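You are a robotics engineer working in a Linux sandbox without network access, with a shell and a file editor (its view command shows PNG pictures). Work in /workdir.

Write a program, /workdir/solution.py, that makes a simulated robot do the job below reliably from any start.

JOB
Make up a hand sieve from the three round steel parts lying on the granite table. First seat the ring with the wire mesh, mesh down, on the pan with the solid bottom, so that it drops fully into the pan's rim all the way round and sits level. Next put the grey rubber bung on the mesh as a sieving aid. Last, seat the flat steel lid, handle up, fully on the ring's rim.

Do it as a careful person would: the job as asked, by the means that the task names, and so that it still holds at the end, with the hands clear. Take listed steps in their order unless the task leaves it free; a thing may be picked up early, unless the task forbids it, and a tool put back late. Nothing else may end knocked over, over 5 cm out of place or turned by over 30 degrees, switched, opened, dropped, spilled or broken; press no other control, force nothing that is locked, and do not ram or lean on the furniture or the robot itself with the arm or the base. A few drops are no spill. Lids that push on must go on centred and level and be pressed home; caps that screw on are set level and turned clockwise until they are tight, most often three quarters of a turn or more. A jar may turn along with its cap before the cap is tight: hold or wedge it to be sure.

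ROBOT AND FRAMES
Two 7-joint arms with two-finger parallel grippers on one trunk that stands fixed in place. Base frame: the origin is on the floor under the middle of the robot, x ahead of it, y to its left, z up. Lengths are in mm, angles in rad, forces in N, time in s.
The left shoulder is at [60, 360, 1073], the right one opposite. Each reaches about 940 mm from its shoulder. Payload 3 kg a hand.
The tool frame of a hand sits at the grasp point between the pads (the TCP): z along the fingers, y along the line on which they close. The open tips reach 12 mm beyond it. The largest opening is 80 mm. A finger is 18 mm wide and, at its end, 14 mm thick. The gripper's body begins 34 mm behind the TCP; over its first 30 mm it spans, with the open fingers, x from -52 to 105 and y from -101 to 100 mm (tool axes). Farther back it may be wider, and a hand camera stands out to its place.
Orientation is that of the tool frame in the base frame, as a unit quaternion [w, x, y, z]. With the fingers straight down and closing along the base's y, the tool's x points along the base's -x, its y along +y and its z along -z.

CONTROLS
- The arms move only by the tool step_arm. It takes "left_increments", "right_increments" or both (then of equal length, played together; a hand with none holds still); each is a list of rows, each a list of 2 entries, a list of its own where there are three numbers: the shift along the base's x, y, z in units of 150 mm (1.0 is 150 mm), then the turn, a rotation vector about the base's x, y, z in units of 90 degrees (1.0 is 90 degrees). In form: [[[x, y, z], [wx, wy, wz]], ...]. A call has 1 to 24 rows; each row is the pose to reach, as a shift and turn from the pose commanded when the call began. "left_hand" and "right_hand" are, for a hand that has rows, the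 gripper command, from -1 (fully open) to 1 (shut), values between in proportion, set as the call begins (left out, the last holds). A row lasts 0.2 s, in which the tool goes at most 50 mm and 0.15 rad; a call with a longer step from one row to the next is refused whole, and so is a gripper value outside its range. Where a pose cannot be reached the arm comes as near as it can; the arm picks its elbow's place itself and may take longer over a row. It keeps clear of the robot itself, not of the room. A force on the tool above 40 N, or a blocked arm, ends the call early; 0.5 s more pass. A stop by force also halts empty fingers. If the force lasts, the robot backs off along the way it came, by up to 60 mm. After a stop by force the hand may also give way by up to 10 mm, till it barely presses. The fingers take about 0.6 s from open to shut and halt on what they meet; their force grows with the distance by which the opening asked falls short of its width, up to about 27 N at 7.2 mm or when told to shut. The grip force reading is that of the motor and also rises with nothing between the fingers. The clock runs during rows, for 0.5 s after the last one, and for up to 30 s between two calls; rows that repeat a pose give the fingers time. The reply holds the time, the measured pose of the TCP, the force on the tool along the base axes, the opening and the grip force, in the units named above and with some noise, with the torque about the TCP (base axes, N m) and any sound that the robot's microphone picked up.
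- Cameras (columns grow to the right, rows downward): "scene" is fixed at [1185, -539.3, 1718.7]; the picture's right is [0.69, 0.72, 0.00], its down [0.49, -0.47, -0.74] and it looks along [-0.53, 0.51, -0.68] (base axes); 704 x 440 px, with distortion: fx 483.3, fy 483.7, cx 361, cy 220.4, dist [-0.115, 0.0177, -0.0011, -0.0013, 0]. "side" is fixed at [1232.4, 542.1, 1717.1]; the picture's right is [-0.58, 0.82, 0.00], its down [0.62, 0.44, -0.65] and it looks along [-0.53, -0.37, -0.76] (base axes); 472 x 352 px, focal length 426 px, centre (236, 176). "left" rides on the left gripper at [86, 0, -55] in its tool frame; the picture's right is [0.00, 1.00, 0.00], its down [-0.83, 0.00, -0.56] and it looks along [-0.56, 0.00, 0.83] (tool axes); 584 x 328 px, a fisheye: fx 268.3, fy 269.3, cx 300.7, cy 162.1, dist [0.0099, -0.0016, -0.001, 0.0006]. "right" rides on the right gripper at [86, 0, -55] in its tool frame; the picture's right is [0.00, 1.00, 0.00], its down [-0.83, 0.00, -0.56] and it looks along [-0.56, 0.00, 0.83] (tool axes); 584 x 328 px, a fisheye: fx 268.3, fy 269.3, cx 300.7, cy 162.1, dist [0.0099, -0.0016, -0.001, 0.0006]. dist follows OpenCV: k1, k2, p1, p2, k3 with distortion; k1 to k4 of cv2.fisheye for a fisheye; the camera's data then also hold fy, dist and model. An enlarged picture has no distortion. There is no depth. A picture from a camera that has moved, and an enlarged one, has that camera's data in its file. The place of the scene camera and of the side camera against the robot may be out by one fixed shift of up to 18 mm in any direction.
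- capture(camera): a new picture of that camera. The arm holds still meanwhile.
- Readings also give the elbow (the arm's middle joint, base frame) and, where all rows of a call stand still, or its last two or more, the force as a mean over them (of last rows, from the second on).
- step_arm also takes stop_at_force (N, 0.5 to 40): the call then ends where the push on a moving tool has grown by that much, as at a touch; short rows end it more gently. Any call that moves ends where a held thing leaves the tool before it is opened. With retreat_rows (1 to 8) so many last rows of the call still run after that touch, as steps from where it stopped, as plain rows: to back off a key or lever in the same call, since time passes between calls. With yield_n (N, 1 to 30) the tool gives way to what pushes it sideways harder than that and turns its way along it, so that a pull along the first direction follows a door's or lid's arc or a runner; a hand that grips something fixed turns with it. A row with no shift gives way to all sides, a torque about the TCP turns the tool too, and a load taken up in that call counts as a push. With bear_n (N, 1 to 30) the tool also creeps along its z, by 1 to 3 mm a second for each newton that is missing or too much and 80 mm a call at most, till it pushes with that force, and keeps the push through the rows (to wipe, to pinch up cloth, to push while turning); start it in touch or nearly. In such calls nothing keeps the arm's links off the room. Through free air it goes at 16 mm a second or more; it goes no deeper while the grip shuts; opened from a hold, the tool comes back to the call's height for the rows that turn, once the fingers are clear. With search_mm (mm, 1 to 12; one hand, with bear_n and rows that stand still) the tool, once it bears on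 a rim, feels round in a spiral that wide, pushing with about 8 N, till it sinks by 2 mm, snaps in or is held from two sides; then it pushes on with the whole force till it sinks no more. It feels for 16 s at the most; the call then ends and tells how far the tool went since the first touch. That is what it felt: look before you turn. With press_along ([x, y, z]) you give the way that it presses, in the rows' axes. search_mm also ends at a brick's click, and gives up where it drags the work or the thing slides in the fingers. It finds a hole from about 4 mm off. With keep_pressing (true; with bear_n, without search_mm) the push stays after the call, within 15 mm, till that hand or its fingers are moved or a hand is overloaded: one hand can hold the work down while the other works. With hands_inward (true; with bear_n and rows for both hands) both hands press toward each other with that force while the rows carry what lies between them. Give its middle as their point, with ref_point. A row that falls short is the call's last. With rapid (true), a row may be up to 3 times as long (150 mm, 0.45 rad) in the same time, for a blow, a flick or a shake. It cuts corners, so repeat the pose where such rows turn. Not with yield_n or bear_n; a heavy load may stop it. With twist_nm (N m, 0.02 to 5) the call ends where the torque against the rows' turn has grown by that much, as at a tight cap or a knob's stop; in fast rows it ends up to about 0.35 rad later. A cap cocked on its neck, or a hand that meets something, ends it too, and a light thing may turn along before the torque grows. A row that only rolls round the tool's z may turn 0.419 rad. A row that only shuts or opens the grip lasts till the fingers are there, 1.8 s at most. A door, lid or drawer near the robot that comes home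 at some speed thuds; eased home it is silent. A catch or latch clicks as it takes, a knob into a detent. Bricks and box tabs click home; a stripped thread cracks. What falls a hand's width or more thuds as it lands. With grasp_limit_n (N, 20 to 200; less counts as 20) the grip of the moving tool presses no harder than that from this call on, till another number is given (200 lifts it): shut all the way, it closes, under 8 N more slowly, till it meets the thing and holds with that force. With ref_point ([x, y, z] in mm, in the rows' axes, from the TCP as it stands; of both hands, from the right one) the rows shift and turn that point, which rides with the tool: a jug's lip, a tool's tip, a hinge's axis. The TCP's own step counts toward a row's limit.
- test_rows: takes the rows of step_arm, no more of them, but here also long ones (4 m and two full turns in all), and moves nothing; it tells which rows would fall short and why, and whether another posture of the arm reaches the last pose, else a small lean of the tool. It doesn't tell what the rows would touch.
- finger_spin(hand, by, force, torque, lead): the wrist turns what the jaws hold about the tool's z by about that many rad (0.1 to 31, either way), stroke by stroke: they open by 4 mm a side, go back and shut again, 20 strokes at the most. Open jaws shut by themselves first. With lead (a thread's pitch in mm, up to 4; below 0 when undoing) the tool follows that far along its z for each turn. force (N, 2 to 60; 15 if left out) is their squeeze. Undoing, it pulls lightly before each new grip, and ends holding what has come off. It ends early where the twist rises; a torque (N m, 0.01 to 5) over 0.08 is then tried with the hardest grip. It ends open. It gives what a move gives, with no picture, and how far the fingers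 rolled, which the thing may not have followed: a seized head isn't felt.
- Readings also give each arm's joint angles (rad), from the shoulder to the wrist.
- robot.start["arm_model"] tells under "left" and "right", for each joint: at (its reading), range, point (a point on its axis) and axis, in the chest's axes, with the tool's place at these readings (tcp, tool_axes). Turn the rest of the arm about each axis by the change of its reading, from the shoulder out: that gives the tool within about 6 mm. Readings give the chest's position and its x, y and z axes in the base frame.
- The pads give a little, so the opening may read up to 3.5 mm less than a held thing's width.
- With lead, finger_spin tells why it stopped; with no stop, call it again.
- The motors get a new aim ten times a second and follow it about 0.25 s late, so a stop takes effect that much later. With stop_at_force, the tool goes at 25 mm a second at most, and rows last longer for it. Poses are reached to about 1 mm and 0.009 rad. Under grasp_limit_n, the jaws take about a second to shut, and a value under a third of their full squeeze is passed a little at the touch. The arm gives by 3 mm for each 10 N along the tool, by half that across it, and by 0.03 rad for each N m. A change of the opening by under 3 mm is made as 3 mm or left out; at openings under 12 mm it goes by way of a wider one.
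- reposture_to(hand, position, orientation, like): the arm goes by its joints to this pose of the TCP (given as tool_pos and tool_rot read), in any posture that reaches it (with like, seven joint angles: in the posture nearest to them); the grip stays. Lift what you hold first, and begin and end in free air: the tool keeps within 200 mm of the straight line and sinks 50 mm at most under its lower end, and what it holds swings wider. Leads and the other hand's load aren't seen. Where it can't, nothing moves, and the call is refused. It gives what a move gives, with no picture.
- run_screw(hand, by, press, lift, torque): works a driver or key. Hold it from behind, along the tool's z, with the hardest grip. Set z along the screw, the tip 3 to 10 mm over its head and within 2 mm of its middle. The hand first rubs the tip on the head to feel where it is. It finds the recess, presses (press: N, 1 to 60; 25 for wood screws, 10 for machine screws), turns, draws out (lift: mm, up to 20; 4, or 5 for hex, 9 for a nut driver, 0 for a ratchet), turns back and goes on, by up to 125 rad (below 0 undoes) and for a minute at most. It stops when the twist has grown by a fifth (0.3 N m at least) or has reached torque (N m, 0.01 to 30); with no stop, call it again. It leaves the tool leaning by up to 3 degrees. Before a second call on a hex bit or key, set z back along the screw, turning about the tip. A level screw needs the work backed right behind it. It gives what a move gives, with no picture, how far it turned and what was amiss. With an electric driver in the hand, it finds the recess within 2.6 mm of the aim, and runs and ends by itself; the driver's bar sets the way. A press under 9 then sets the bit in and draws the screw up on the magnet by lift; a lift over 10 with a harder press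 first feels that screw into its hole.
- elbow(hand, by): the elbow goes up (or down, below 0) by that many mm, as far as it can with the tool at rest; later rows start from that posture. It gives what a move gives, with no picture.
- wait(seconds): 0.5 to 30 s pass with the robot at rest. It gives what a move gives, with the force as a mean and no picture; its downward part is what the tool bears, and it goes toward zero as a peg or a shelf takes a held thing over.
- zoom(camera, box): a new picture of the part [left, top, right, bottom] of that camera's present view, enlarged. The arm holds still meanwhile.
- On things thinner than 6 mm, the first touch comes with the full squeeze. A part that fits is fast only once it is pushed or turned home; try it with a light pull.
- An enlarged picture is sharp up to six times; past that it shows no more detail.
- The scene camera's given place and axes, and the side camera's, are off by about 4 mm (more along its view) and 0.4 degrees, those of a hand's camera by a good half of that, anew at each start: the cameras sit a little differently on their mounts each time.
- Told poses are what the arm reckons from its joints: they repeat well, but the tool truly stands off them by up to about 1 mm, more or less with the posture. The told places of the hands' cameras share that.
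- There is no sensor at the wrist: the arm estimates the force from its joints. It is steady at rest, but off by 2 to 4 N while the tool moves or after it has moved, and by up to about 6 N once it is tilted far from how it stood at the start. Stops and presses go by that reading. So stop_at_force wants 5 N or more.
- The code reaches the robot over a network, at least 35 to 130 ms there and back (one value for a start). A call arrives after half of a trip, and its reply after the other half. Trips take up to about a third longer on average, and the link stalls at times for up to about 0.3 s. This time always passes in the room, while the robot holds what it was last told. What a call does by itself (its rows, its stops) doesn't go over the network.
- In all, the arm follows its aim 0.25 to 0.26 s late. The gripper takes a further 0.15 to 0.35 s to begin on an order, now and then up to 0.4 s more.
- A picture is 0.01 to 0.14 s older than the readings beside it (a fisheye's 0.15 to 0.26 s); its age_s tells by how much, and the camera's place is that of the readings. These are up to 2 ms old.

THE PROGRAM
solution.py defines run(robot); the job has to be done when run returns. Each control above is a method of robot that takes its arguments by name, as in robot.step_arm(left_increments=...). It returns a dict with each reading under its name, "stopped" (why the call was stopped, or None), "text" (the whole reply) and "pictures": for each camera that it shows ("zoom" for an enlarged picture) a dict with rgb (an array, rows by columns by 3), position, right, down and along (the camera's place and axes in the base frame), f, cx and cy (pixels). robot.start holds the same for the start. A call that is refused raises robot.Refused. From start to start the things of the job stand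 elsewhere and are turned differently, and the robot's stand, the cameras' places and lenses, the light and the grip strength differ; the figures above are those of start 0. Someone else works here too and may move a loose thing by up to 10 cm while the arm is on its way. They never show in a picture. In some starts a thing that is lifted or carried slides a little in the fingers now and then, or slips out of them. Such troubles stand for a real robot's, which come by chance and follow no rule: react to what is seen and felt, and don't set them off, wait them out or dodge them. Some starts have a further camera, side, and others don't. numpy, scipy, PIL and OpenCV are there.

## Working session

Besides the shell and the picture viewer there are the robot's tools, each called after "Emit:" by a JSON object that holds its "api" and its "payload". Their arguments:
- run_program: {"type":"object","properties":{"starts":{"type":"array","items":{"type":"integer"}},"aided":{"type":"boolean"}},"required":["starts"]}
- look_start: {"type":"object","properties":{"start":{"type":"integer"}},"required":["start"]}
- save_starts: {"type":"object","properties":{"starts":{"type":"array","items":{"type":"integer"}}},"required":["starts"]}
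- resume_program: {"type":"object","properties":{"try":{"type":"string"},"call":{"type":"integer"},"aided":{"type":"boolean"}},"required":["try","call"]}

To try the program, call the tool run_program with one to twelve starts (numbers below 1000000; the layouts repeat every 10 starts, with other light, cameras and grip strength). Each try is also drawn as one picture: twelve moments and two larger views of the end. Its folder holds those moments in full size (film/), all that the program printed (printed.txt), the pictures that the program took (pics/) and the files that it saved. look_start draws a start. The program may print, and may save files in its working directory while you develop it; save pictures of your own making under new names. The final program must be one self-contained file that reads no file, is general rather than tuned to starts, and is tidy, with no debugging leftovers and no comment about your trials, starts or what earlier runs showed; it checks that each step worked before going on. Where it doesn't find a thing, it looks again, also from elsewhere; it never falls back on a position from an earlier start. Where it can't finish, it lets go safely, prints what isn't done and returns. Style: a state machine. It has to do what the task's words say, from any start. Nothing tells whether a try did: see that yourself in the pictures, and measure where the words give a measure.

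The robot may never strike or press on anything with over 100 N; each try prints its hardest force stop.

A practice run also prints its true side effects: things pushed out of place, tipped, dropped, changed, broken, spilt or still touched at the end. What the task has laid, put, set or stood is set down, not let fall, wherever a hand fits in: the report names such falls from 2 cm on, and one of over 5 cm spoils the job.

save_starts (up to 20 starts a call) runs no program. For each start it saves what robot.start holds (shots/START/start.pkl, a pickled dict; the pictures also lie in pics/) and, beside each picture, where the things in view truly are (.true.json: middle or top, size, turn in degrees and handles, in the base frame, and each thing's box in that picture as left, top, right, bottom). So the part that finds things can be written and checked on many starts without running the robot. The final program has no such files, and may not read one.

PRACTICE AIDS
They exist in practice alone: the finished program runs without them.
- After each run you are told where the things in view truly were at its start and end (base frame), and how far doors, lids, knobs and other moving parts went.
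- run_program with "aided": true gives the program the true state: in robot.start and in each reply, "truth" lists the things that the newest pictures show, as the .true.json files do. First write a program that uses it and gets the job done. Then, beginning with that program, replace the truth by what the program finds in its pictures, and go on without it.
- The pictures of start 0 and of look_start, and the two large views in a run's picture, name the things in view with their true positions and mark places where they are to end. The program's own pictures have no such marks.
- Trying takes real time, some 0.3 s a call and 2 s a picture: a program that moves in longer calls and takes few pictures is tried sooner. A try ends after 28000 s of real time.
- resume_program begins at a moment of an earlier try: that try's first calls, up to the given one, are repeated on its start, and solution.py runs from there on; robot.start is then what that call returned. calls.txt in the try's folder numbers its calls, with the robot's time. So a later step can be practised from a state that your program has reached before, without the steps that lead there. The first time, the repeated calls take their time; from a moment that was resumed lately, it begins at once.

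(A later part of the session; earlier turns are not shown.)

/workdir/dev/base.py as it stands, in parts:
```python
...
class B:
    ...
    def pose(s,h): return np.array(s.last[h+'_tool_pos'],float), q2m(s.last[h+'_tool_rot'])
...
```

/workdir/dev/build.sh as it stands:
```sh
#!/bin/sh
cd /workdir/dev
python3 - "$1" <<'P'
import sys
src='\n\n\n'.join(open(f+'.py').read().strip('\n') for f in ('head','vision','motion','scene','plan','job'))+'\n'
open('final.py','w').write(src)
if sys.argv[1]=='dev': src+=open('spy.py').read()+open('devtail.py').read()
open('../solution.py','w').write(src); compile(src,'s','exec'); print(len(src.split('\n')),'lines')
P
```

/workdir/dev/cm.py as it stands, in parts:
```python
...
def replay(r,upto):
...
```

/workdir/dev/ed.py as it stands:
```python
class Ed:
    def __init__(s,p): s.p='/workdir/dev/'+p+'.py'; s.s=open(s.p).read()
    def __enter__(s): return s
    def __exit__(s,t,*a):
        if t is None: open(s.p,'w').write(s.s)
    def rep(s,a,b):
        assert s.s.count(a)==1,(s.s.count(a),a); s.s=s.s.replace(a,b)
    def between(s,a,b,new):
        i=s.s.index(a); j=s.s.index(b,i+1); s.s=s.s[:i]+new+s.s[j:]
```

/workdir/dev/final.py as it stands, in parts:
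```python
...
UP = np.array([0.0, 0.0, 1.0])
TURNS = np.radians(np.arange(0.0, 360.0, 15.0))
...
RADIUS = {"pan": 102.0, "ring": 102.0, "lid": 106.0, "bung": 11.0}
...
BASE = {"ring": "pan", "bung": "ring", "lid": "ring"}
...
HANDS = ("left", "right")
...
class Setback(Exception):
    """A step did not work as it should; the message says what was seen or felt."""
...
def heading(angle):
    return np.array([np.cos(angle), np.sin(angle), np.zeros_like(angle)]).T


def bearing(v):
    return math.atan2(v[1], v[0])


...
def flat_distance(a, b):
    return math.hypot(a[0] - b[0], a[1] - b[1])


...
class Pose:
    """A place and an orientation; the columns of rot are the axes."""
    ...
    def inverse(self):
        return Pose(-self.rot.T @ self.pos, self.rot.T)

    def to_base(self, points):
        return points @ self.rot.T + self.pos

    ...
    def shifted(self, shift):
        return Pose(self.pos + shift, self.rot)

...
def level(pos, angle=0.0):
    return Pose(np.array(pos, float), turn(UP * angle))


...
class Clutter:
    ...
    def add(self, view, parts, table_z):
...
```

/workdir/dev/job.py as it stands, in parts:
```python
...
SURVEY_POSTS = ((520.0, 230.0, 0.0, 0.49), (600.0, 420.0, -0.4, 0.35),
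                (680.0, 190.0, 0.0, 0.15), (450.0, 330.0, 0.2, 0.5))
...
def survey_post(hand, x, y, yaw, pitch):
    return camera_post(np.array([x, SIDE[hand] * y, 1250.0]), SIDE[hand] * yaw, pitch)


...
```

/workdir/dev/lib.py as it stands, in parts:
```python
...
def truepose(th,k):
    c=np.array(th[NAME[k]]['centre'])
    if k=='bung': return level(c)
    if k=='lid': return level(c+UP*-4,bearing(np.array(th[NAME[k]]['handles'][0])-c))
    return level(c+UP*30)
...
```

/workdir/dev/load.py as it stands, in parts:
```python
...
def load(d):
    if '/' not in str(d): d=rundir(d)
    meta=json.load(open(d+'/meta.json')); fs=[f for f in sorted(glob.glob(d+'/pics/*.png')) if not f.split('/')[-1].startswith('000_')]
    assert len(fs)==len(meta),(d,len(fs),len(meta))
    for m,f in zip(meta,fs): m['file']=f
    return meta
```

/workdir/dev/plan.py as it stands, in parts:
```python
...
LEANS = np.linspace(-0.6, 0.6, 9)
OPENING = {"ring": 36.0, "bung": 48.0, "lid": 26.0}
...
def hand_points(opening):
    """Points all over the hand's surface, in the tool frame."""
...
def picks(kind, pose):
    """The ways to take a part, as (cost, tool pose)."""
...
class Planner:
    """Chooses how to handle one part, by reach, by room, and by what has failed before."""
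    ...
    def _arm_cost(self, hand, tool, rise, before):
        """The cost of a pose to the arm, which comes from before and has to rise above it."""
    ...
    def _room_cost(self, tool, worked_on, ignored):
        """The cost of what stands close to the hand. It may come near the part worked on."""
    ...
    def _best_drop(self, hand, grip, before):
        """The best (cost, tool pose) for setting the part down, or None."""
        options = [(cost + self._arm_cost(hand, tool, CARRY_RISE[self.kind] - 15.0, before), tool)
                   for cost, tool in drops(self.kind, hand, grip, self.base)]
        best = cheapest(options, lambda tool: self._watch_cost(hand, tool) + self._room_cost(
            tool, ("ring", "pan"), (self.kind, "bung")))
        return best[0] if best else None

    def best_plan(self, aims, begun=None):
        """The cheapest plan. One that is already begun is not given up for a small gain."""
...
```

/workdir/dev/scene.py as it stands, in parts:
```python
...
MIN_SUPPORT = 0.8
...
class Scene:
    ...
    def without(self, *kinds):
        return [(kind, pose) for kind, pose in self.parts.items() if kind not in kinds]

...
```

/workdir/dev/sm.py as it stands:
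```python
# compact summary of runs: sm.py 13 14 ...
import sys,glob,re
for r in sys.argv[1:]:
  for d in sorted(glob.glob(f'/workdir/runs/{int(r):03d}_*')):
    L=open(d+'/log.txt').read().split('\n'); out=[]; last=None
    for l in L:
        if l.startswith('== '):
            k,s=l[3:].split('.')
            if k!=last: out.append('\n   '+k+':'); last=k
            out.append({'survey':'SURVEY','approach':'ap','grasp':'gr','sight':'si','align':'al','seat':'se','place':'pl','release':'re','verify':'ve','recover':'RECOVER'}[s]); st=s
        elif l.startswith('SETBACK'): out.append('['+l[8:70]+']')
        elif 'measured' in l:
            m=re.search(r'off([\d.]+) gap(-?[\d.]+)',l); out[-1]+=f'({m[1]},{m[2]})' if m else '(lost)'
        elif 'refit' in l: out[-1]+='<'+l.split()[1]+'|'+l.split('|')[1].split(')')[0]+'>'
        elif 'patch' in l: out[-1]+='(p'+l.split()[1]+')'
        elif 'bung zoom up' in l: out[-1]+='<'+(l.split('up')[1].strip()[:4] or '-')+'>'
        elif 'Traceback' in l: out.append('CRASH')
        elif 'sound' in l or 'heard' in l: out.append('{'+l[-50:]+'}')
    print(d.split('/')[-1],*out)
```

```bash
cd /workdir; python3 dev/sm.py 21 | cut -c1-420; grep -n "== bung" -A200 runs/021_start31/log.txt | grep -E "==|scene|plan|SETB|right n|left n" | sed -n 1,70p | cut -c1-200
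```

```text
021_start30 
   ring: SURVEY<0.94> ap gr si<0.95|0.5,0.1> al(2.1,44.1) al(0.6,12.8) se(0.2,2.1) re ve(0.2,1.5) 
   bung: ap<0.93> gr [the fingers stand 0.0 mm apart and have no firm hold of it] RECOVER SURVEY(p0.35)(p0.27)<0.92> ap<0.92> gr si pl re ve(p0.79) 
   lid: ap gr si<0.97|0.7,-0.0> al(2.1,42.5) al(0.9,13.6) se(0.4,0.9) re ve(0.2,0.8)
021_start31 
   ring: SURVEY<0.92> ap gr si<0.85|0.2,-0.1> al(1.6,42.6) al(0.7,14.1) se(0.4,1.3) re ve(0.7,0.0) 
   bung: ap<0.93> gr [the fingers stand 0.0 mm apart and have no firm hold of it] RECOVER SURVEY(p0.41)(p0.27)<0.59><0.43><0.35><0.60><0.40><0.35>(p0.00)(p0.00)<0.43><0.37><0.35><0.30><0.42><0.35>(p0.37)(p0.28)<0.82> ap [no hand has the reach and the room to take it to its place] RECOVER SURVEY<0.39><0.39><0.51><0.40><0.20><0.29> 
   ring: ap gr si<0.93|0.3,-0.7> al(1.2,42.6) al(0.8,13.0) se(0.7,0.6) re ve(1.0,0.0) 
   bung: ap SURVEY(p0.00)(p0.00)<0.36><0.50><0.39><0.21><0.40><0.40>(p0.40)(p0.29)<0.82> ap<0.92> [no hand has the reach and the room to take it to its place] RECOVER SURVEY(p0.00)(p0.00)<0.36><0.39><0.33><0.40><0.30><0.19>(p0.40)(p0.30)<0.81> ap<0.92> gr si pl re ve(p0.91) 
   lid: ap gr si<0.98|-0.2,0.6> al(3.1,43.6) al(0.5,13.9) se(0.3,1.1) re ve(0.6,0.9)
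021_start32 
   ring: SURVEY<0.93> ap gr [the fingers stand 0.0 mm apart and have no firm hold of it] RECOVER SURVEY<0.94> ap gr si<0.89|0.8,-0.4> al<0.89|0.2,0.4>(1.4,44.9) al(0.3,13.7) se(0.1,0.9) re ve(0.5,0.1) 
   bung: ap<0.94> gr si pl re ve(p0.88) 
   lid: ap gr si<0.95|0.4,-0.6> al(3.4,44.7) al(0.4,15.0) al(0.5,13.5) se(0.7,0.8) re ve(0.7,0.6)
021_start33 
   ring: SURVEY<0.93> ap gr [the fingers stand 0.0 mm apart and have no firm hold of it] RECOVER SURVEY<0.92> ap gr si(lost) [stopped in row 6 (left hand): the held thing left the tool; th] RECOVER SURVEY<0.91> ap gr si<0.88|0.1,-0.1> al(1.9,44.1) al(0.8,14.6) se(0.6,1.3) re ve(1.0,0.9) 
   bung: ap<0.95> gr si pl re ve(p0.90) 
   lid: ap gr si(lost) [stopped in row 7 (right hand): the held thing left the tool; t] RECOVER SURVEY ap [it is no longer where it was seen] RECOVER SURVEY ap ap gr si<0.98|0.8,2.6> al(2.1,48.5) al(0.4,43.6) al(0.3,12.9) se(0.6,1.0) re ve(0.7,0.6)
021_start34 
   ring: SURVEY<0.95> ap gr si<0.89|-0.1,0.0> al(1.6,45.0) al(0.4,13.4) se(0.6,1.3) re ve(0.4,0.9) 
   bung: ap<0.94> gr si pl re ve(p0.92) 
   lid: ap gr si<0.91|0.4,-0.3> al(3.0,42.9) al(0.5,12.6) se(0.2,1.1) re ve(0.4,0.7)
021_start35 
   ring: SURVEY<0.95> ap gr si<0.86|0.3,-0.0> al(2.1,41.0) al(0.3,13.3) se(0.5,0.9) re ve(0.8,0.6) 
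   bung: ap<0.73> gr si pl re ve(p0.88) 
   lid: ap gr si<0.96|0.2,-0.2> al(2.7,45.7) al(0.7,44.6) al(0.9,12.9) se(0.3,1.1) re ve(0.2,0.9)
021_start37 
   ring: SURVEY<0.92> ap gr si(lost) [stopped in row 6 (left hand): the held thing left the tool; th] RECOVER SURVEY<0.90> ap gr si<0.86|0.2,0.2> al(1.7,42.1) al(0.5,12.9) se(1.0,0.7) re ve(1.2,0.3) 
   bung: ap<0.93> gr si pl re ve(p0.90) 
   lid: ap gr si<0.94|0.1,0.4> al(2.9,44.4) al(0.2,13.2) se(0.1,1.0) re ve(1.4,0.8)
021_start38 
   ring: SURVEY<0.95> ap gr si<0.90|0.0,-0.0> al(0.7,41.9) al(1.3,13.5) se(0.6,1.6) re ve(0.6,1.6) 
   bung: ap<0.96> gr si pl re ve(p0.83) 
   lid: ap gr si(lost) [stopped in row 13 (right hand): the held thing left the tool; ] RECOVER SURVEY ap gr si(lost) [stopped in row 8 (right hand): the held thing left the tool; t] RECOVER SURVEY ap gr si<0.94|-2.0,2.3> al(3.0,44.2) al(0.7,13.9) se(0.4,1.2) re ve(0.3,1.0)
021_start39 
   ring: SURVEY<0.93> ap gr si<0.88|0.5,-0.2> al(1.6,41.9) al(0.7,13.7) se(1.2,0.9) re ve(0.6,0.6) 
   bung: ap<0.93> gr si pl re ve(p0.90) 
   lid: ap gr si<0.98|-0.0,0.9> al(2.8,42.8) al(0.7,13.0) se(0.3,1.0) re ve(0.5,0.6)
021_start40 
   ring: SURVEY<0.94> ap gr si<0.99|0.8,-0.8> al(1.9,45.0) al(0.7,12.8) se(0.4,2.8) re ve(0.4,1.6) 
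   bung: ap<0.92> gr si pl re ve(p0.88) 
   lid: ap gr si<0.94|0.7,1.5> al(1.4,43.1) al(0.4,12.5) se(0.4,1.3) re ve(0.3,1.0)
021_start41 
   ring: SURVEY<0.93> ap gr si<0.93|-0.2,-0.1> al(0.9,43.2) al(0.8,13.2) se(0.4,1.6) re ve(0.1,1.2) 
   bung: ap<0.94> gr si pl re ve(p0.82) 
   lid: ap gr si<0.99|0.4,0.5> al(3.5,43.0) al(0.5,12.8) se(0.5,1.0) re ve(0.9,0.6)
021_start42 
   ring: SURVEY<0.94> ap gr si<0.90|0.1,0.1> al(1.8,41.9) al(0.2,12.3) se(0.6,2.4) re ve(1.1,0.6) 
   bung: ap<0.94> gr [the fingers stand 0.0 mm apart and have no firm hold of it] RECOVER SURVEY(p0.41)(p0.35)<0.91> ap<0.91> gr si pl re ve(p0.86) 
   lid: ap gr si<0.98|-0.1,0.3> al(3.4,43.5) al(0.3,13.3) se(0.2,1.1) re ve(0.5,0.8)
54:== bung.approach
55-#27 t46.3 left n17 [663.7, 187.8, 1220.6] [0.119, 0.51, 0.849, -0.069] F[0.5, -2.2, 0.0] w79.8 g0.1 q1.632,-0.897 
56-#27 t46.3 right n17 [784.7, -172.3, 974.4] [0.058, -0.608, 0.79, 0.047] F[-0.3, -0.8, -0.2] w48.1 g0.0 q1.326,-1.129 
61-   scene z870.4 ring(754.2,18.6,982.4|0.0,0.0) pan(754.2,18.6,930.4|0.0,0.0) lid(768.7,-321.4,882.6|0.0,0.0) bung(783.7,-170.9,883.4|0.0,0.0)
62-   plan right (783.7,-170.9,894.4|0.0,0.0) (732.2,5.0,958.7|0.0,8.6) roll15,16
63:== bung.grasp
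64-#30 t48.5 right n4 [783.9, -170.1, 939.1] [-0.002, -0.609, 0.793, 0.001] F[-1.8, -0.4, -1.7] w48.1 g0.0 q1.251,-1.047 
65-#31 t50.7 right n8 [783.5, -170.1, 899.9] [-0.002, -0.609, 0.793, 0.002] F[-1.6, -0.1, -0.5] w48.1 g0.1 q1.274,-1.045 
66-#32 t52.3 right n5 [783.9, -170.1, 894.2] [-0.002, -0.609, 0.793, 0.001] F[-1.3, -0.5, -0.8] w48.1 g0.1 q1.276,-1.045 
67-#33 t54.4 right n4 [783.9, -170.1, 894.2] [-0.002, -0.609, 0.793, 0.001] F[-1.3, -0.5, -0.7] w0.0 g20.6 q1.276,-1.045 
68-SETBACK the fingers stand 0.0 mm apart and have no firm hold of it
69-#34 capture scene pic13 setback sieve[754, 18, 952]t0 bung[824, -95, 883]t0 lid[770, -320, 886]t0 pan[754, 18, 900]t0
70:== bung.recover
71-#35 t56.4 right n4 [783.9, -170.0, 894.2] [-0.001, -0.609, 0.793, 0.002] F[-1.3, -0.3, -0.8] w48.1 g0.0 q1.276,-1.045 
72-#36 t58.0 right n5 [783.6, -170.5, 954.2] [-0.002, -0.609, 0.793, 0.001] F[-0.9, -0.1, -0.2] w48.1 g0.0 q1.239,-1.045 
73:== bung.survey
74-#37 t63.1 left n23 [599.3, 229.5, 1186.5] [-0.052, -0.001, 0.999, 0.001] F[-1.2, -1.8, -2.6] w79.8 g0.0 q1.7,0.236 
75-#37 t63.1 right n23 [600.2, -229.5, 1186.2] [-0.053, -0.001, 0.999, 0.002] F[-1.9, -1.0, -0.6] w80.0 g0.0 q1.696,0.22 
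106-#48 t82.7 left n10 [664.3, 392.0, 1175.9] [-0.121, 0.198, 0.972, 0.026] F[-0.2, -2.9, -0.8] w79.8 g0.1 q1.351,-0.398 
107-#48 t82.7 right n10 [664.6, -392.3, 1176.2] [-0.118, -0.199, 0.973, -0.024] F[-1.5, -0.9, -1.5] w80.0 g0.0 q1.354,-0.454 
138-#59 t99.1 left n11 [668.3, 205.7, 1163.4] [-0.221, 0.003, 0.975, 0.002] F[0.5, -2.2, -0.3] w79.8 g0.1 q0.82,0.278 
139-#59 t99.1 right n11 [669.3, -205.5, 1162.8] [-0.22, -0.001, 0.976, -0.001] F[-2.1, 1.4, -2.4] w80.0 g0.0 q0.817,0.201 
153-   scene z870.6 ring(753.5,15.7,982.6|0.0,0.0) pan(753.5,15.7,930.6|0.0,0.0) lid(769.3,-321.4,882.6|0.0,0.0) bung(825.0,-95.8,883.6|0.0,0.0)
154:== bung.approach
155-SETBACK no hand has the reach and the room to take it to its place
156-#65 capture scene pic39 setback sieve[754, 18, 952]t0 bung[824, -95, 883]t0 lid[770, -320, 886]t0 pan[754, 18, 900]t0
157:== bung.recover
158:== bung.survey
159-#66 t105.3 left n10 [664.2, 393.0, 1175.3] [-0.117, 0.197, 0.973, 0.026] F[1.2, -2.9, -0.8] w79.8 g0.0 q1.36,-0.403 
160-#66 t105.3 right n10 [664.6, -392.1, 1175.7] [-0.119, -0.196, 0.973, -0.023] F[-0.5, -0.9, -1.7] w80.0 g0.1 q1.353,-0.456 
187-   scene z870.6 ring(751.7,22.3,991.9|-3.4,-0.2) pan(753.5,15.7,930.6|0.0,0.0) lid(770.4,-321.3,882.6|0.0,0.0)
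188-== ring.approach
189-#75 t122.2 left n15 [772.5, 117.6, 1063.5] [0.03, 0.132, 0.991, 0.008] F[-0.2, -2.1, -0.8] w36.6 g0.0 q1.124,0.127 
190-#75 t122.2 right n15 [663.3, -153.9, 1220.2] [0.119, -0.512, 0.848, 0.071] F[-2.0, -0.4, -0.4] w80.0 g0.1 q1.597,-0.862 
192-   scene z870.6 ring(753.6,16.1,983.5|0.3,-0.1) pan(753.5,15.7,930.6|0.0,0.0) lid(770.4,-321.3,882.6|0.0,0.0)
193-   plan left (753.5,115.2,963.6|-0.3,0.1) (753.5,114.7,962.6|-0.0,-0.0) roll64,64
194-== ring.grasp
195-#77 t124.6 left n6 [752.9, 114.4, 1008.6] [-0.002, 0.001, 1.0, 0.003] F[1.0, -3.6, -0.1] w36.6 g0.1 q1.26,0.389 
196-#78 t126.8 left n8 [753.3, 114.9, 969.0] [-0.002, 0.001, 1.0, 0.003] F[-0.1, -1.5, 1.8] w36.6 g0.0 q1.309,0.407 
197-#79 t128.3 left n5 [753.4, 114.8, 963.5] [-0.002, 0.001, 1.0, 0.003] F[0.1, -2.4, -0.4] w36.6 g0.0 q1.316,0.407 
198-#80 t130.3 left n4 [753.8, 114.9, 963.5] [-0.002, -0.003, 1.0, 0.001] F[1.7, -2.4, -0.5] w5.5 g28.0 q1.316,0.412 
199-== ring.sight
200-#81 t131.6 left n4 [752.9, 114.9, 1006.3] [-0.003, 0.002, 1.0, 0.005] F[-0.5, -2.6, -3.6] w5.5 g28.2 q1.262,0.4 
201-#82 t134.8 left n13 [752.7, 338.8, 1005.1] [-0.001, -0.002, 1.0, 0.003] F[-0.6, -3.9, -5.8] w5.5 g28.5 q1.527,0.075 
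206-#86 t138.4 left n13 [755.3, 116.7, 1006.0] [0.002, 0.001, 1.0, -0.003] F[0.9, -2.5, -4.6] w5.5 g27.9 q1.271,0.387 
207-   scene z870.6 ring(753.6,239.7,1025.6|0.0,0.0) pan(750.9,20.0,930.6|0.0,0.0) lid(770.4,-321.3,882.6|0.0,0.0)
208-== ring.align
211-#88 t139.8 left n4 [754.7, 115.7, 976.4] [0.002, 0.002, 1.0, -0.003] F[0.6, -1.1, -2.4] w5.5 g28.6 q1.314,0.391 
212-== ring.align
215-== ring.seat
216-#90 t140.9 left n2 [755.2, 116.8, 975.2] [0.002, 0.001, 1.0, -0.003] F[-0.8, -3.1, -3.4] w5.5 g28.1 q1.314,0.389 
217-#91 t143.8 left n11 [755.4, 116.7, 963.4] [0.002, 0.002, 1.0, -0.004] F[-1.1, -1.6, -1.7] w5.5 g28.1 q1.323,0.389 stopped in row 11 (left hand): the force on the tool changed by as much as was ask
220-== ring.release
221-#93 t145.7 left n4 [755.5, 116.7, 963.4] [0.002, 0.002, 1.0, -0.004] F[-0.1, -0.7, -1.1] w35.6 g0.0 q1.323,0.389 
222-#94 t147.2 left n5 [755.2, 116.8, 1023.4] [0.002, 0.002, 1.0, -0.004] F[-0.6, -2.1, -1.1] w35.6 g0.0 q1.244,0.382 
223-#95 t152.0 left n21 [660.3, 189.0, 1221.0] [0.118, 0.508, 0.85, -0.073] F[1.9, -3.0, -1.2] w35.6 g0.0 q1.641,-0.897 
224-== ring.verify
227-   scene z870.6 ring(750.5,19.3,982.6|0.0,0.0) pan(750.5,19.3,930.6|0.0,0.0) lid(770.4,-321.3,882.6|0.0,0.0)
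228:== bung.approach
229-   scene z870.6 ring(750.5,19.3,982.6|0.0,0.0) pan(750.5,19.3,930.6|0.0,0.0) lid(770.4,-321.3,882.6|0.0,0.0)
230:== bung.survey
231-#97 t155.5 left n14 [663.9, 392.2, 1176.0] [-0.12, 0.194, 0.973, 0.023] F[0.4, -2.8, -0.9] w79.8 g0.0 q1.349,-0.396 
232-#97 t155.5 right n14 [664.3, -392.4, 1175.2] [-0.118, -0.2, 0.972, -0.024] F[-1.8, 0.5, -0.3] w80.0 g0.0 q1.36,-0.457 
263-#108 t171.7 left n11 [669.2, 205.8, 1163.5] [-0.224, 0.0, 0.975, 0.0] F[-1.2, -2.6, 0.4] w79.8 g0.1 q0.796,0.281 
264-#108 t171.7 right n11 [668.5, -206.6, 1163.4] [-0.219, -0.003, 0.976, 0.0] F[-0.6, 1.1, -1.4] w80.0 g0.0 q0.831,0.208 
278-   scene z870.7 ring(751.6,15.5,982.7|0.0,0.0) pan(751.6,15.5,930.7|0.0,0.0) lid(769.2,-321.5,882.7|0.0,0.0) bung(824.6,-95.7,883.7|0.0,0.0)
279:== bung.approach
280-#114 t180.8 left n24 [661.3, 185.0, 1220.9] [0.117, 0.509, 0.85, -0.07] F[-0.2, -2.6, -1.1] w79.8 g0.0 q1.634,-0.89 
281-#114 t180.8 right n24 [811.6, -107.0, 1124.7] [-0.194, 0.818, -0.535, -0.086] F[-2.3, 0.8, 0.2] w48.1 g0.1 q0.838,-1.73 
282-#115 t183.8 left n12 [661.2, 184.8, 1220.9] [0.117, 0.509, 0.85, -0.07] F[-0.7, -2.0, -0.4] w79.8 g0.0 q1.634,-0.89 
```

```bash
cd /workdir/dev; cat > moves.py <<'E'
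import glob,json,numpy as np,os
for d in sorted(glob.glob('/workdir/runs/0*')):
    if int(d.split('/')[-1][:3])<9 or not os.path.exists(d+'/meta.json'): continue
    M=json.load(open(d+'/meta.json')); last={}; lifted=set()
    for m in M:
        tag=m['tag']
        if tag.endswith('sight'): lifted.add(tag.split('.')[0])
        for n,t in m['truth'].items():
            k={'test sieve':'ring','receiver pan':'pan','rubber bung':'bung','sieve lid':'lid'}[n]; c=np.array(t['centre'])
            if k in last and k not in lifted and abs(c[2]-last[k][2])<1 and np.linalg.norm(c-last[k])>12:
                print(d.split('/')[-1],k,tag,last[k][:2],'->',c[:2],'d',round(np.linalg.norm(c-last[k])),'gaps',{j:round(np.linalg.norm((c-p)[:2])-{'bung':11,'lid':106}.get(k,102)-{'bung':11,'lid':106}.get(j,102)) for j,p in last.items() if j!=k})
            last[k]=c
E
python3 moves.py; cat cm2.py | head -40
```

```text
013_start0 ring setback [724. 441.] -> [736. 351.] d 91 gaps {'bung': 357, 'lid': 518, 'pan': 59}
013_start0 pan lid.align [777.  91.] -> [800. 271.] d 181 gaps {'ring': -202, 'bung': -93, 'lid': -22}
013_start1 bung setback [ 784. -171.] -> [ 836. -133.] d 64 gaps {'ring': 58, 'lid': 81, 'pan': 59}
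015_start0 ring ring.approach [724. 441.] -> [773. 397.] d 66 gaps {'bung': 409, 'lid': 565, 'pan': 102}
015_start0 ring setback [773. 397.] -> [770. 411.] d 14 gaps {'bung': 422, 'lid': 579, 'pan': 116}
016_start13 ring setback [744. 403.] -> [775. 353.] d 59 gaps {'bung': 416, 'lid': 563, 'pan': 97}
016_start15 ring setback [648. 383.] -> [675. 320.] d 69 gaps {'bung': 324, 'lid': 456, 'pan': 30}
018_start29 ring setback [755. 230.] -> [811. 211.] d 59 gaps {'bung': 396, 'lid': 451, 'pan': 26}
019_start28 ring setback [701. 257.] -> [715. 334.] d 78 gaps {'bung': 386, 'lid': 446, 'pan': 110}
021_start30 bung setback [ 673. -115.] -> [ 711. -188.] d 82 gaps {'ring': 173, 'lid': 71, 'pan': 174}
021_start31 bung setback [ 784. -171.] -> [824. -95.] d 86 gaps {'ring': 20, 'lid': 114, 'pan': 20}
021_start32 ring setback [693. 327.] -> [721. 258.] d 74 gaps {'bung': 400, 'lid': 454, 'pan': 48}
021_start33 ring ring.approach [744. 403.] -> [753. 344.] d 60 gaps {'bung': 405, 'lid': 553, 'pan': 88}
021_start33 ring setback [753. 344.] -> [757. 319.] d 25 gaps {'bung': 380, 'lid': 528, 'pan': 63}
021_start42 bung setback [ 701. -255.] -> [ 759. -267.] d 59 gaps {'ring': 169, 'lid': 27, 'pan': 170}
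from cm import *
ims=[]
for d in sys.argv[1:]:
    M=load(d); u=[i for i,m in enumerate(M) if m['tag']=='bung.approach' and m['kind']=='capture'][0]
    sc=replay(d,u); im,f=show(sc); im[im[...,0]>0]=(255,255,255); im[...,1]=np.maximum(im[...,1],(im[...,1]>0)*90)
    s=int(d.split('s')[1])%10
    for fn in glob.glob(f'/workdir/shots/{s}/pics/*.true.json'):
        for t in json.load(open(fn))['things']:
            if t['name']=='screw cap': j=np.array(t['centre'])
    for o,r in (((0,0,0),34),((-3,-120,0),27),((82,-75,0),27)): cv2.circle(im,f(j+o),int(r*.75),(0,0,255),2)
    cv2.rectangle(im,f(j+(7-28,380-95,0)),f(j+(7+28,380+95,0)),(0,0,255),2)
    cv2.putText(im,d,(110,140),0,1,(0,255,255),2)
    ims.append(cv2.resize(im[100:520,100:1100],None,fx=.5,fy=.5,interpolation=cv2.INTER_AREA))
while len(ims)%3: ims.append(ims[0]*0)
cv2.imwrite('/workdir/v/a.png',np.vstack([np.hstack(ims[i:i+3]) for i in range(0,len(ims),3)]))
```

```bash
cd /workdir/dev; cat cm.py; grep -n "pan\[8\|pan\[79" -B12 /workdir/runs/013_start0/log.txt | sed -n 1,30p | cut -c1-210; cat /workdir/runs/013_start0/printed.txt | head -20
```

```text
# clutter map replay: cm.py run upto_pic
from bset import *
def replay(r,upto):
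    d=rundir(r); n=int(d.split('/')[-1][:3]); sc=Scene(); sc.heights=[870.]; th={}
    M=load(d); dl={}
    for i,m in enumerate(M[:upto+1]):
        th.update(m['truth'])
        if m['kind']!='capture' or m['cam'] not in HANDS: continue
        v=mview(m); h=HANDS.index(m['cam'])
        if m['cam'] not in dl: dl[m['cam']]=mount_error(v,*v.hands[h])[0]
        v.camera=v.camera.shifted(v.camera.rot@dl[m['cam']])
        if m['tag'].endswith(('survey','approach')):
            t2=dict(th); t2.update(M[min(i+1,len(M)-1)]['truth']) if i==0 else None
            sc.parts={k:truepose(t2,k) for k in NAME if NAME[k] in t2}; sc.map_clutter(v)
    return sc
def show(sc):
    c=sc.clutter; im=np.zeros(c.SHAPE+(3,),np.uint8)
    im[...,1]=np.clip(c.bare*25,0,160); im[...,2]=np.clip(c.covered*50,0,255); im[...,0]=(c.room<0)*255
    im=cv2.resize(im,None,fx=3,fy=3,interpolation=cv2.INTER_NEAREST)
    f=lambda p:(int((p[1]-c.CORNER[1])/4*3+1),int((p[0]-c.CORNER[0])/4*3+1))
    for k,p in sc.parts.items(): cv2.circle(im,f(p.pos),int(RADIUS[k]*.75),(255,255,255),1)
    return im,f
if __name__=='__main__':
    ims=[]
    for a in sys.argv[1:]:
        r,u=a.split(':'); sc=replay(r,int(u)); im,f=show(sc); cv2.circle(im,f((938,-120)),25,(0,255,255),1); cv2.circle(im,f((935,-240)),12,(0,255,255),1); ims.append(im[100:560])
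    cv2.imwrite('/workdir/v/a.png',np.vstack(ims))
246-#129 t237.1 right n4 [670.8, -318.1, 940.8] [0.075, -0.095, 0.993, 0.007] F[-0.9, 1.0, 0.2] w25.8 g0.0 q2.089,-0.133 
247-#130 t239.3 right n8 [671.2, -318.2, 902.0] [0.076, -0.095, 0.993, 0.007] F[-0.6, 0.0, 0.4] w25.8 g0.0 q2.098,-0.131 
248-#131 t241.8 right n11 [671.3, -318.2, 895.3] [0.075, -0.095, 0.993, 0.007] F[-1.8, 0.7, 0.2] w25.8 g0.2 q2.1,-0.129 stopped in row 10 (right hand): the force on the tool changed by as much as was asked; the
249-#132 t243.6 right n4 [671.4, -318.1, 895.4] [0.075, -0.096, 0.993, 0.007] F[-1.7, 1.3, 0.1] w3.8 g27.2 q2.1,-0.131 
250-#133 t246.8 right n13 [671.2, -318.3, 1029.7] [0.074, -0.095, 0.993, 0.01] F[-0.7, 2.8, -1.7] w3.8 g27.3 q2.012,-0.138 
251-== lid.sight
252-#134 t251.2 right n18 [689.3, -169.0, 1030.2] [-0.05, 0.706, -0.705, -0.051] F[-1.5, 0.6, -2.1] w3.8 g26.4 q1.719,-1.321 
253-#135 capture left pic43 lid.sight sieve[777, 91, 952]t0 bung[757, 82, 947]t0 lid[748, -138, 1012]t10 pan[777, 91, 900]t0
254-#136 zoom left pic44 lid.sight sieve[777, 91, 952]t0 bung[757, 82, 947]t0 lid[748, -138, 1012]t9 pan[777, 91, 900]t0
255-#137 t255.0 right n14 [717.0, 55.7, 1029.7] [0.054, -0.705, 0.706, 0.051] F[0.1, -1.4, -1.1] w3.8 g26.5 q1.035,-0.979 
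256-   scene z870.9 pan(776.8,89.3,930.9|0.0,0.0) bung(761.4,73.5,947.0|0.0,0.0) ring(776.8,89.3,982.9|0.0,0.0) lid(749.6,-135.9,1017.0|0.0,-0.0)
257-== lid.align
258:#138 zoom left pic45 lid.align sieve[801, 273, 952]t0 bung[781, 264, 947]t0 lid[777, 86, 1012]t11 pan[800, 271, 900]t0
259-   measured (777.1,82.4,1008.7|1.3,10.3) expected (776.8,89.3,1016.9|0.0,-0.0) base None None
260-#139 t256.1 right n2 [716.8, 55.8, 1029.6] [0.054, -0.705, 0.706, 0.051] F[-0.2, -1.8, -0.8] w3.8 g26.5 q1.035,-0.979 
261-== lid.sight
262-#140 t259.3 right n13 [688.5, -163.3, 1029.9] [-0.052, 0.706, -0.705, -0.053] F[-0.2, 2.3, -1.4] w3.8 g27.0 q1.717,-1.309 
263:#141 capture left pic46 lid.sight sieve[801, 273, 952]t0 bung[781, 264, 947]t0 lid[748, -133, 1010]t12 pan[800, 271, 900]t0
264-SETBACK the ring is out of reach with this grip
265:#142 capture scene pic47 setback sieve[801, 273, 952]t0 bung[781, 264, 947]t0 lid[748, -133, 1010]t12 pan[800, 271, 900]t0
Setback with the ring (grasp): the fingers stand 0.0 mm apart, not on it
Setback with the lid (sight): the ring is no longer where it was seen
Setback with the lid (grasp): stopped in row 8 (right hand): the held thing left the tool; the commanded pose is now the measured one
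Setback with the lid (grasp): stopped in row 7 (right hand): the held thing left the tool; the commanded pose is now the measured one
Setback with the lid (sight): the ring is out of reach with this grip
Not done: seat the lid on the ring
```

```bash
cd /workdir/dev; cat > mc.py <<'E'
# Monte Carlo of the planner over moved parts: mc.py kind n
from cm import *
kind=sys.argv[1]; n=int(sys.argv[2])
RUN={s:f'21s{30+s}' for s in range(10)}; RUN[6]='20s36'
rng=np.random.default_rng(1)
def furniture(s):
    for fn in glob.glob(f'/workdir/shots/{s}/pics/*.true.json'):
        for t in json.load(open(fn))['things']:
            if t['name']=='screw cap': j=np.array(t['centre'])
    return j,[(j[:2]+o,r,h) for o,r,h in (((0,0),34,975),((-3,-120),27,880),((-3,-120),13,1070),((82,-75),27,880),((82,-75),13,1070))]+[(j[:2]+(7,380+dy),28,1000) for dy in range(-70,71,20)]
def clearance(pts,F): return min(np.maximum(np.linalg.norm(pts[:,:2]-c,axis=1)-r,pts[:,2]-h).min() for c,r,h in F)
def scenes():
  for s in range(10):
    f=f'/tmp/mc_{kind}_{s}.pkl'
    M=load(RUN[s]); u=[i for i,m in enumerate(M) if m['tag']==kind+'.approach' and m['kind']=='capture'][0]
    sc=replay(RUN[s],u); th={}
    for m in M[:2]: th.update(m['truth'])
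    sc.parts={k:truepose(th,k) for k in NAME}
    if kind!='ring': sc.parts['ring']=sc.parts['pan'].shifted(UP*52); sc.stacked=True
    if kind=='lid': sc.parts['bung']=sc.parts['pan'].shifted(UP*17)
    yield s,sc
if __name__=='__main__':
  tot=bad=0; T=[]
  for s,sc in scenes():
    j,F=furniture(s); p0=sc.parts[kind]; edge=j[0]-313; out=[]; k=0; cl=[]
    aims={h:survey_post(h,*SURVEY_POSTS[0]) for h in HANDS}
    while k<n:
        p=p0.shifted(heading(rng.uniform(0,6.283))*rng.uniform(50,100)); R=RADIUS[kind]
        if kind=='lid': p=level(p.pos,bearing(p.rot[:,0])+rng.uniform(-.5,.5))
        if p.pos[0]<edge+(R+10 if kind=='bung' else 70): continue
        if min(flat_distance(p.pos,q.pos)-R-RADIUS[kk] for kk,q in sc.without(kind))<15: continue
        if min(np.linalg.norm(p.pos[:2]-c)-r-R for c,r,h in F)<15: continue
        k+=1; sc.parts[kind]=p; t=time.time()
        try:
            pl=Planner(sc,kind,[]).best_plan(aims); pts=hand_points(OPENING[kind])
            c=min(clearance(pl.pick.shifted(UP*z).to_base(pts),F) for z in (0,30,60,90)); cl.append(c)
            if c<5: out.append(f'near{c:.0f}({p.pos[0]:.0f},{p.pos[1]:.0f})')
        except Setback: bad+=1; out.append(f'X({p.pos[0]:.0f},{p.pos[1]:.0f})')
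        T.append(time.time()-t); tot+=1
    print(s,p0.pos[:2],sc.parts['pan'].pos[:2],*out,flush=True)
  print(bad,'of',tot,'time',np.median(T),max(T))
E
(python3 mc.py bung 30 > /tmp/mcb.txt 2>&1 &) ; python3 mc.py ring 15; python3 mc.py lid 15; sleep 20; cat /tmp/mcb.txt
```

```text
0 [724. 441.] [777.  91.]
1 [750. 388.] [754.  18.]
2 [693. 327.] [693.   8.]
3 [744. 403.] [767.  52.]
4 [698. 330.] [695. -45.]
5 [648. 383.] [664.  86.]
6 [740. 274.] [758.  41.]
7 [675. 390.] [720.  70.]
8 [701. 257.] [720.  20.]
0 [ 728. -375.] [777.  91.]
1 [ 770. -320.] [754.  18.]
2 [ 715. -404.] [693.   8.]
3 [ 722. -416.] [767.  52.] X(809,-371)
4 [ 720. -370.] [695. -45.] X(707,-294)
5 [ 647. -343.] [664.  86.]
6 [ 739. -317.] [758.  41.]
7 [ 694. -255.] [720.  70.] X(671,-160)
8 [ 720. -320.] [720.  20.]
0 [ 673. -115.] [777.  91.]
1 [ 784. -171.] [754.  18.] near-0(830,-133) near-3(850,-136) near2(797,-116) near2(846,-110) near-4(811,-107) near-5(827,-127) near-7(871,-126)
2 [ 701. -255.] [693.   8.]
3 [ 720. -173.] [767.  52.]
4 [ 633. -217.] [695. -45.] X(624,-153) X(688,-175) X(641,-163) X(608,-139) X(657,-169)Traceback (most recent call last):
  File "/workdir/dev/mc.py", line 25, in <module>
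    j,F=furniture(s); p0=sc.parts[kind]; edge=j[0]-313; out=[]; k=0; cl=[]
        ~~~~~~~~~^^^
  File "/workdir/dev/mc.py", line 10, in furniture
    return j,[(j[:2]+o,r,h) for o,r,h in (((0,0),34,975),((-3,-120),27,880),((-3,-120),13,1070),((82,-75),27,880),((82,-75),13,1070))]+[(j[:2]+(7,380+dy),28,1000) for dy in range(-70,71,20)]
           ^
UnboundLocalError: cannot access local variable 'j' where it is not associated with a value
Traceback (most recent call last):
  File "/workdir/dev/mc.py", line 25, in <module>
    j,F=furniture(s); p0=sc.parts[kind]; edge=j[0]-313; out=[]; k=0; cl=[]
        ~~~~~~~~~^^^
  File "/workdir/dev/mc.py", line 10, in furniture
    return j,[(j[:2]+o,r,h) for o,r,h in (((0,0),34,975),((-3,-120),27,880),((-3,-120),13,1070),((82,-75),27,880),((82,-75),13,1070))]+[(j[:2]+(7,380+dy),28,1000) for dy in range(-70,71,20)]
           ^
UnboundLocalError: cannot access local variable 'j' where it is not associated with a value
```

```bash
cd /workdir/dev; sed -i 's/^def furniture(s):/def furniture(s):\n    j=np.array([938.,-120.,965.])/' mc.py; cat /tmp/mcb.txt | tail -7; cat > t16.py <<'E'
import sys; sys.argv=['',sys.argv[1],'1']+sys.argv[2:]
from mc import *
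cases={'bung':{4:[(624,-153),(688,-175),(641,-163)]},'lid':{3:[(809,-371)],4:[(707,-294)],7:[(671,-160)]}}[kind]
aims={h:survey_post(h,*SURVEY_POSTS[0]) for h in HANDS}
for s,sc in scenes():
  for xy in cases.get(s,[]):
    p0=sc.parts[kind]; sc.parts[kind]=Pose(np.array([*xy,p0.pos[2]]),p0.rot); P=Planner(sc,kind,[]); pose=sc.parts[kind]
    print(s,xy,'handle',round(math.degrees(bearing(p0.rot[:,0]))))
    for h in HANDS:
        o=[(c,P._arm_cost(h,t,30.,aims[h]),t) for c,t in picks(kind,pose)]; r=[(c,a,P._room_cost(t,[kind],[]),t) for c,a,t in o if a<math.inf]
        ok=sorted([x for x in r if x[2]<math.inf],key=lambda x:sum(x[:3]))
        print(' ',h,len(o),'reach',len(r),'room',len(ok),[(round(c,1),round(a,1),round(m,1),(lambda d:d and round(d[0],1))(P._best_drop(h,pose.inverse()@t,t))) for c,a,m,t in ok[:6]])
E
python3 t16.py bung; python3 t16.py lid
```

```text
0 [ 673. -115.] [777.  91.]
1 [ 784. -171.] [754.  18.] near-0(830,-133) near-3(850,-136) near2(797,-116) near2(846,-110) near-4(811,-107) near-5(827,-127) near-7(871,-126)
2 [ 701. -255.] [693.   8.]
3 [ 720. -173.] [767.  52.]
4 [ 633. -217.] [695. -45.] X(624,-153) X(688,-175) X(641,-163) X(608,-139) X(657,-169)
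5 [ 726. -114.] [664.  86.] near-4(787,-68) near-3(742,-36) near1(741,-41) near3(788,-70) near-8(783,-63) X(735,-22) near1(779,-138)
6 [ 847. -120.] [758.  41.] X(850,-55) X(897,-65) X(903,-46) X(873,-73) near-9(911,-188) near3(892,-173) X(883,-36) X(817,-73) X(897,-58)
4 (624, -153) handle 0
  left 1080 reach 558 room 0 []
  right 1080 reach 884 room 0 []
4 (688, -175) handle 0
  left 1080 reach 278 room 0 []
  right 1080 reach 849 room 0 []
4 (641, -163) handle 0
  left 1080 reach 478 room 0 []
  right 1080 reach 865 room 0 []
3 (809, -371) handle 2
  left 36 reach 0 room 0 []
  right 36 reach 0 room 0 []
4 (707, -294) handle 90
  left 36 reach 4 room 0 []
  right 36 reach 34 room 0 []
7 (671, -160) handle 84
  left 36 reach 20 room 0 []
  right 36 reach 34 room 0 []
```

```bash
cd /workdir/dev; cat /tmp/mcb.txt | tail -5; python3 - <<'E'
from ed import Ed
with Ed('plan') as e:
    e.rep("LEANS = np.linspace(-0.6, 0.6, 9)\n","")
    e.rep('''def picks(kind, pose):''','''def leans(most):
    return np.arange(-most, most + 0.01, 0.15)


def picks(kind, pose):''')
    e.rep("product((-1, 1), (-1, 1), LEANS)","product((-1, 1), (-1, 1), leans(0.6))")
    e.rep("product(yaws, LEANS, (-0.24, -0.12, 0.0, 0.12, 0.24))","product(yaws, leans(0.9), leans(0.3))")
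    e.rep("product(TURNS[::2], LEANS[2:-2])","product(TURNS[::2], leans(0.3))")
with Ed('scene') as e:
    e.rep("        if pose.tilt < 0.03 and (abs(excess) < 15.0 or not self.heights):","        if pose.tilt < (0.1 if seated else 0.03) and (abs(excess) < 15.0 or not self.heights):")
with Ed('job') as e:
    e.rep('''        if rim.support < MIN_SUPPORT or rim.pose.tilt > 0.03:
            raise Setback(f"the {BASE[self.kind]}'s rim does not show whole and level")
''','''        if rim.support < MIN_SUPPORT:
            raise Setback(f"the {BASE[self.kind]}'s rim does not show whole")
        if rim.pose.tilt > 0.03:
            self.scene.stacked = False
            raise Setback(f"the {BASE[self.kind]} does not sit level")
''')
E
sed -i 's/c=min(clearance(pl.pick.shifted(UP\*z).to_base(pts),F) for z in (0,30,60,90)); cl.append(c)/c,w=min((clearance(pl.pick.shifted(UP*z).to_base(pts),[f]),i) for z in (0,30,60,90) for i,f in enumerate(F)); cl.append(c)/; s/near{c:.0f}(/near{w}:{c:.0f}(/' mc.py; time python3 mc.py bung 30
```

```text
          ^^^^^^^^^^^^
  File "/workdir/dev/mc.py", line 10, in furniture
    if t['name']=='screw cap': j=np.array(t['centre'])
    
UnboundLocalError: cannot access local variable 'j' where it is not associated with a value
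0 [ 673. -115.] [777.  91.]
1 [ 784. -171.] [754.  18.] near0:1(811,-107) near0:-2(871,-126)
2 [ 701. -255.] [693.   8.]
3 [ 720. -173.] [767.  52.]
4 [ 633. -217.] [695. -45.] X(657,-169)
5 [ 726. -114.] [664.  86.] near0:-6(787,-68) near0:-1(742,-36) near0:2(741,-41) near0:3(788,-70) near0:-9(783,-63) near0:-9(735,-22) near0:1(779,-138)
6 [ 847. -120.] [758.  41.] X(850,-55) X(897,-65) X(903,-46) near0:-24(873,-73) near1:-3(911,-188) near0:3(892,-173) X(883,-36) near0:-24(817,-73) X(897,-58)
7 [649. -66.] [720.  70.]
8 [ 694. -165.] [720.  20.]
9 [ 730. -292.] [743.  -9.]
6 of 300 time 0.5824626684188843 1.179053544998169
real	3m18.227s
user	3m15.206s
sys	0m2.516s
```

```bash
cd /workdir/dev; sh build.sh dev; cp -r /workdir/dev /workdir/dev_bak1; for f in head vision motion scene plan job; do awk -v f=$f 'length>100{print f":"NR": "$0}' $f.py; done
```

```text
1557 lines
vision:13: FINGER_EDGES = (((9.0, 9.6, 8.0), (9.0, 9.6, -5.0), True), ((8.0, 8.7, -6.5), (-7.0, 8.7, -6.5), True),
vision:14:                 ((9.0, 14.2, 8.0), (9.0, 14.2, -5.0), False), ((9.0, 3.0, 9.0), (9.0, 13.5, 9.0), False),
vision:15:                 ((9.0, 15.3, -8.0), (9.0, 25.5, -23.0), False), ((9.0, 9.6, -8.0), (9.0, 17.4, -22.0), False))
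vision:33:         self.grain = float(np.clip(np.percentile(np.linalg.norm(self.gradient, axis=2), 35), 0.5, 2.5))
vision:55:         return unit(np.concatenate([flat, np.ones_like(flat[..., :1])], axis=-1) @ self.camera.rot.T)
vision:61:         return values.reshape(-1, *image.shape[2:])[:len(flat)].reshape(pixels.shape[:-1] + image.shape[2:])
vision:90:     """How far the camera truly sits from its given place, in its own axes, by its hand's fingers."""
vision:92:     edges = np.array([(np.array(first) * (1 - shares) + np.array(last) * shares + (0.0, opening / 2, 0.0))
vision:96:     pads = view.project(tool.to_base(np.array([(9.0, side * opening / 2, 0.0) for side in (-1, 1)])))
vision:98:     across *= np.sign(((pixels[:, :1] - np.tile(pads, (len(FINGER_EDGES), 1))[:, None]) * across).sum(
vision:102:         trials = best + step * np.mgrid[-count:count + 1, -count:count + 1, -count:count + 1].reshape(3, -1).T * (1, 1, 2)
vision:164:         points, tangents, outward, half = points[seen], tangents[seen], outward[seen], half[seen, None]
vision:176:         # A bead is a bright line; the lid is a bright face, though at times before a brighter ground.
vision:232:     angles, radii = np.radians(np.arange(0.0, 360.0, 1.0)), HANDLE_OFFSET + np.arange(-12.0, 12.1, 1.0)
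vision:235:     points = lid.to_base(radial * radii[:, None, None] + tangent * along[:, None] + UP * HANDLE_RISE)
vision:239:     strength = (view.edge_strength(pixels, across) * seen).sum(axis=2) / np.maximum(seen.sum(axis=2), 14)
vision:242:     score = np.convolve(np.concatenate([score[-2:], score, score[:2]]), [1, 2, 3, 2, 1], "valid") / 9
vision:268:         # An enlarged picture is exposed for the dark granite: only a plain one tells grey from white.
vision:303:     """The smoothest bung-sized patch on the ring's mesh, and how much smoother than the weave it is."""
vision:311:     pixels_per_mm = np.linalg.norm(np.diff(view.project(ring.pos + np.outer((0, 1), view.camera.rot[:, 0])), axis=0))
vision:316:     return Sighting(level(middles[np.argmin(roughness)]), 1.0 - roughness.min() / np.median(roughness))
motion:100:             pieces = {hand: route[first:first + self.ROWS_PER_CALL] for hand, route in routes.items()}
motion:106:                      (turn_vector(pose.rot @ aim.rot.T) / (math.pi / 2)).tolist()] for pose in poses]
motion:139:         view, errors = View(picture, [(self.tool(h), self.opening(h)) for h in HANDS]), self.mount_errors[hand]
motion:152:         pixels = view.project(np.concatenate([circle - UP * half_height, circle + UP * half_height]))
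scene:64:         return [Pose(base.pos + UP * (HEIGHT[kind] / math.cos(tilt) + WALL_RADIUS * math.tan(tilt) + rise),
plan:66:             place = np.array([HANDLE_OFFSET, corner * (HANDLE_HALF_LENGTH - 3.0), HANDLE_RISE - 3.0])
plan:88:         bung = Pose(base.pos - UP * (MESH_DEPTH + lowest(kind, Pose(np.zeros(3), bung.rot))), bung.rot)
plan:100:         best = sorted(best + [(cost + extra_cost(option), option)], key=lambda pair: pair[0])[:count]
plan:126:         return sum(1.5 * (depth / 10.0) ** 2 for depth in self.scene.clutter.intrusions(points, 25.0))
plan:134:         edge = self.base.pos + UP * seat_rise(self.kind) + RADIUS[self.kind] * heading(OUTLINE_ANGLES)
plan:192:         way, apart = plan.pick.to_base(middle) - self.base.pos, RADIUS["pan"] + RADIUS[self.kind] + 20.0
plan:193:         beside = self.base.pos + (way[0] * apart / max(apart, abs(way[1])), SIDE[plan.hand] * apart, 0.0)
plan:196:         return poses[min(poses, key=lambda back: back / 60.0 + self._loaded_cost(plan, poses[back]))]
job:79:             self.travel({hand: survey_post(hand, *post) for hand in HANDS}, dict.fromkeys(HANDS, WIDE_OPEN))
job:82:                 scene.find_round(kind, views.values(), fallen=kind == self.kind and self.setbacks > 0)
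job:105:                 else survey_post(watcher, *SURVEY_POSTS[-1]).shifted((-50.0, SIDE[watcher] * 120.0, 0.0)))
job:172:         """Lower the part until it bears. If it then rides on the rim, lift it off for another go."""
job:224:         """Set down what is still held, get the hands clear, and start over unless it is hopeless."""
job:282:         close, nearby = self.arms.enlarge(hand, view, place, 50.0, 20.0), scene.bung_places(place, 16.0, 1.0)
job:297:             patch = patch_on_mesh(self.arms.enlarge(hand, view, ring.pos - UP * 25.0, RADIUS["ring"], 25.0), ring)
job:323:         """A ring that has slid down to its bead, which is thicker than its wall, is about to fall."""
job:363:         """The part's pose as seen from the watch post. Also keeps track of the base, or loses it."""
job:388:             self.carry(pick.at_height(max(self.plan.drop.pos[2], pick.pos[2]) + CARRY_RISE[self.kind]))
job:393:             self.arms.feel(hand, self.arms.aim[hand].at_height(self.plan.pick.pos[2] - 5.0), 4.0, 7.0)
```

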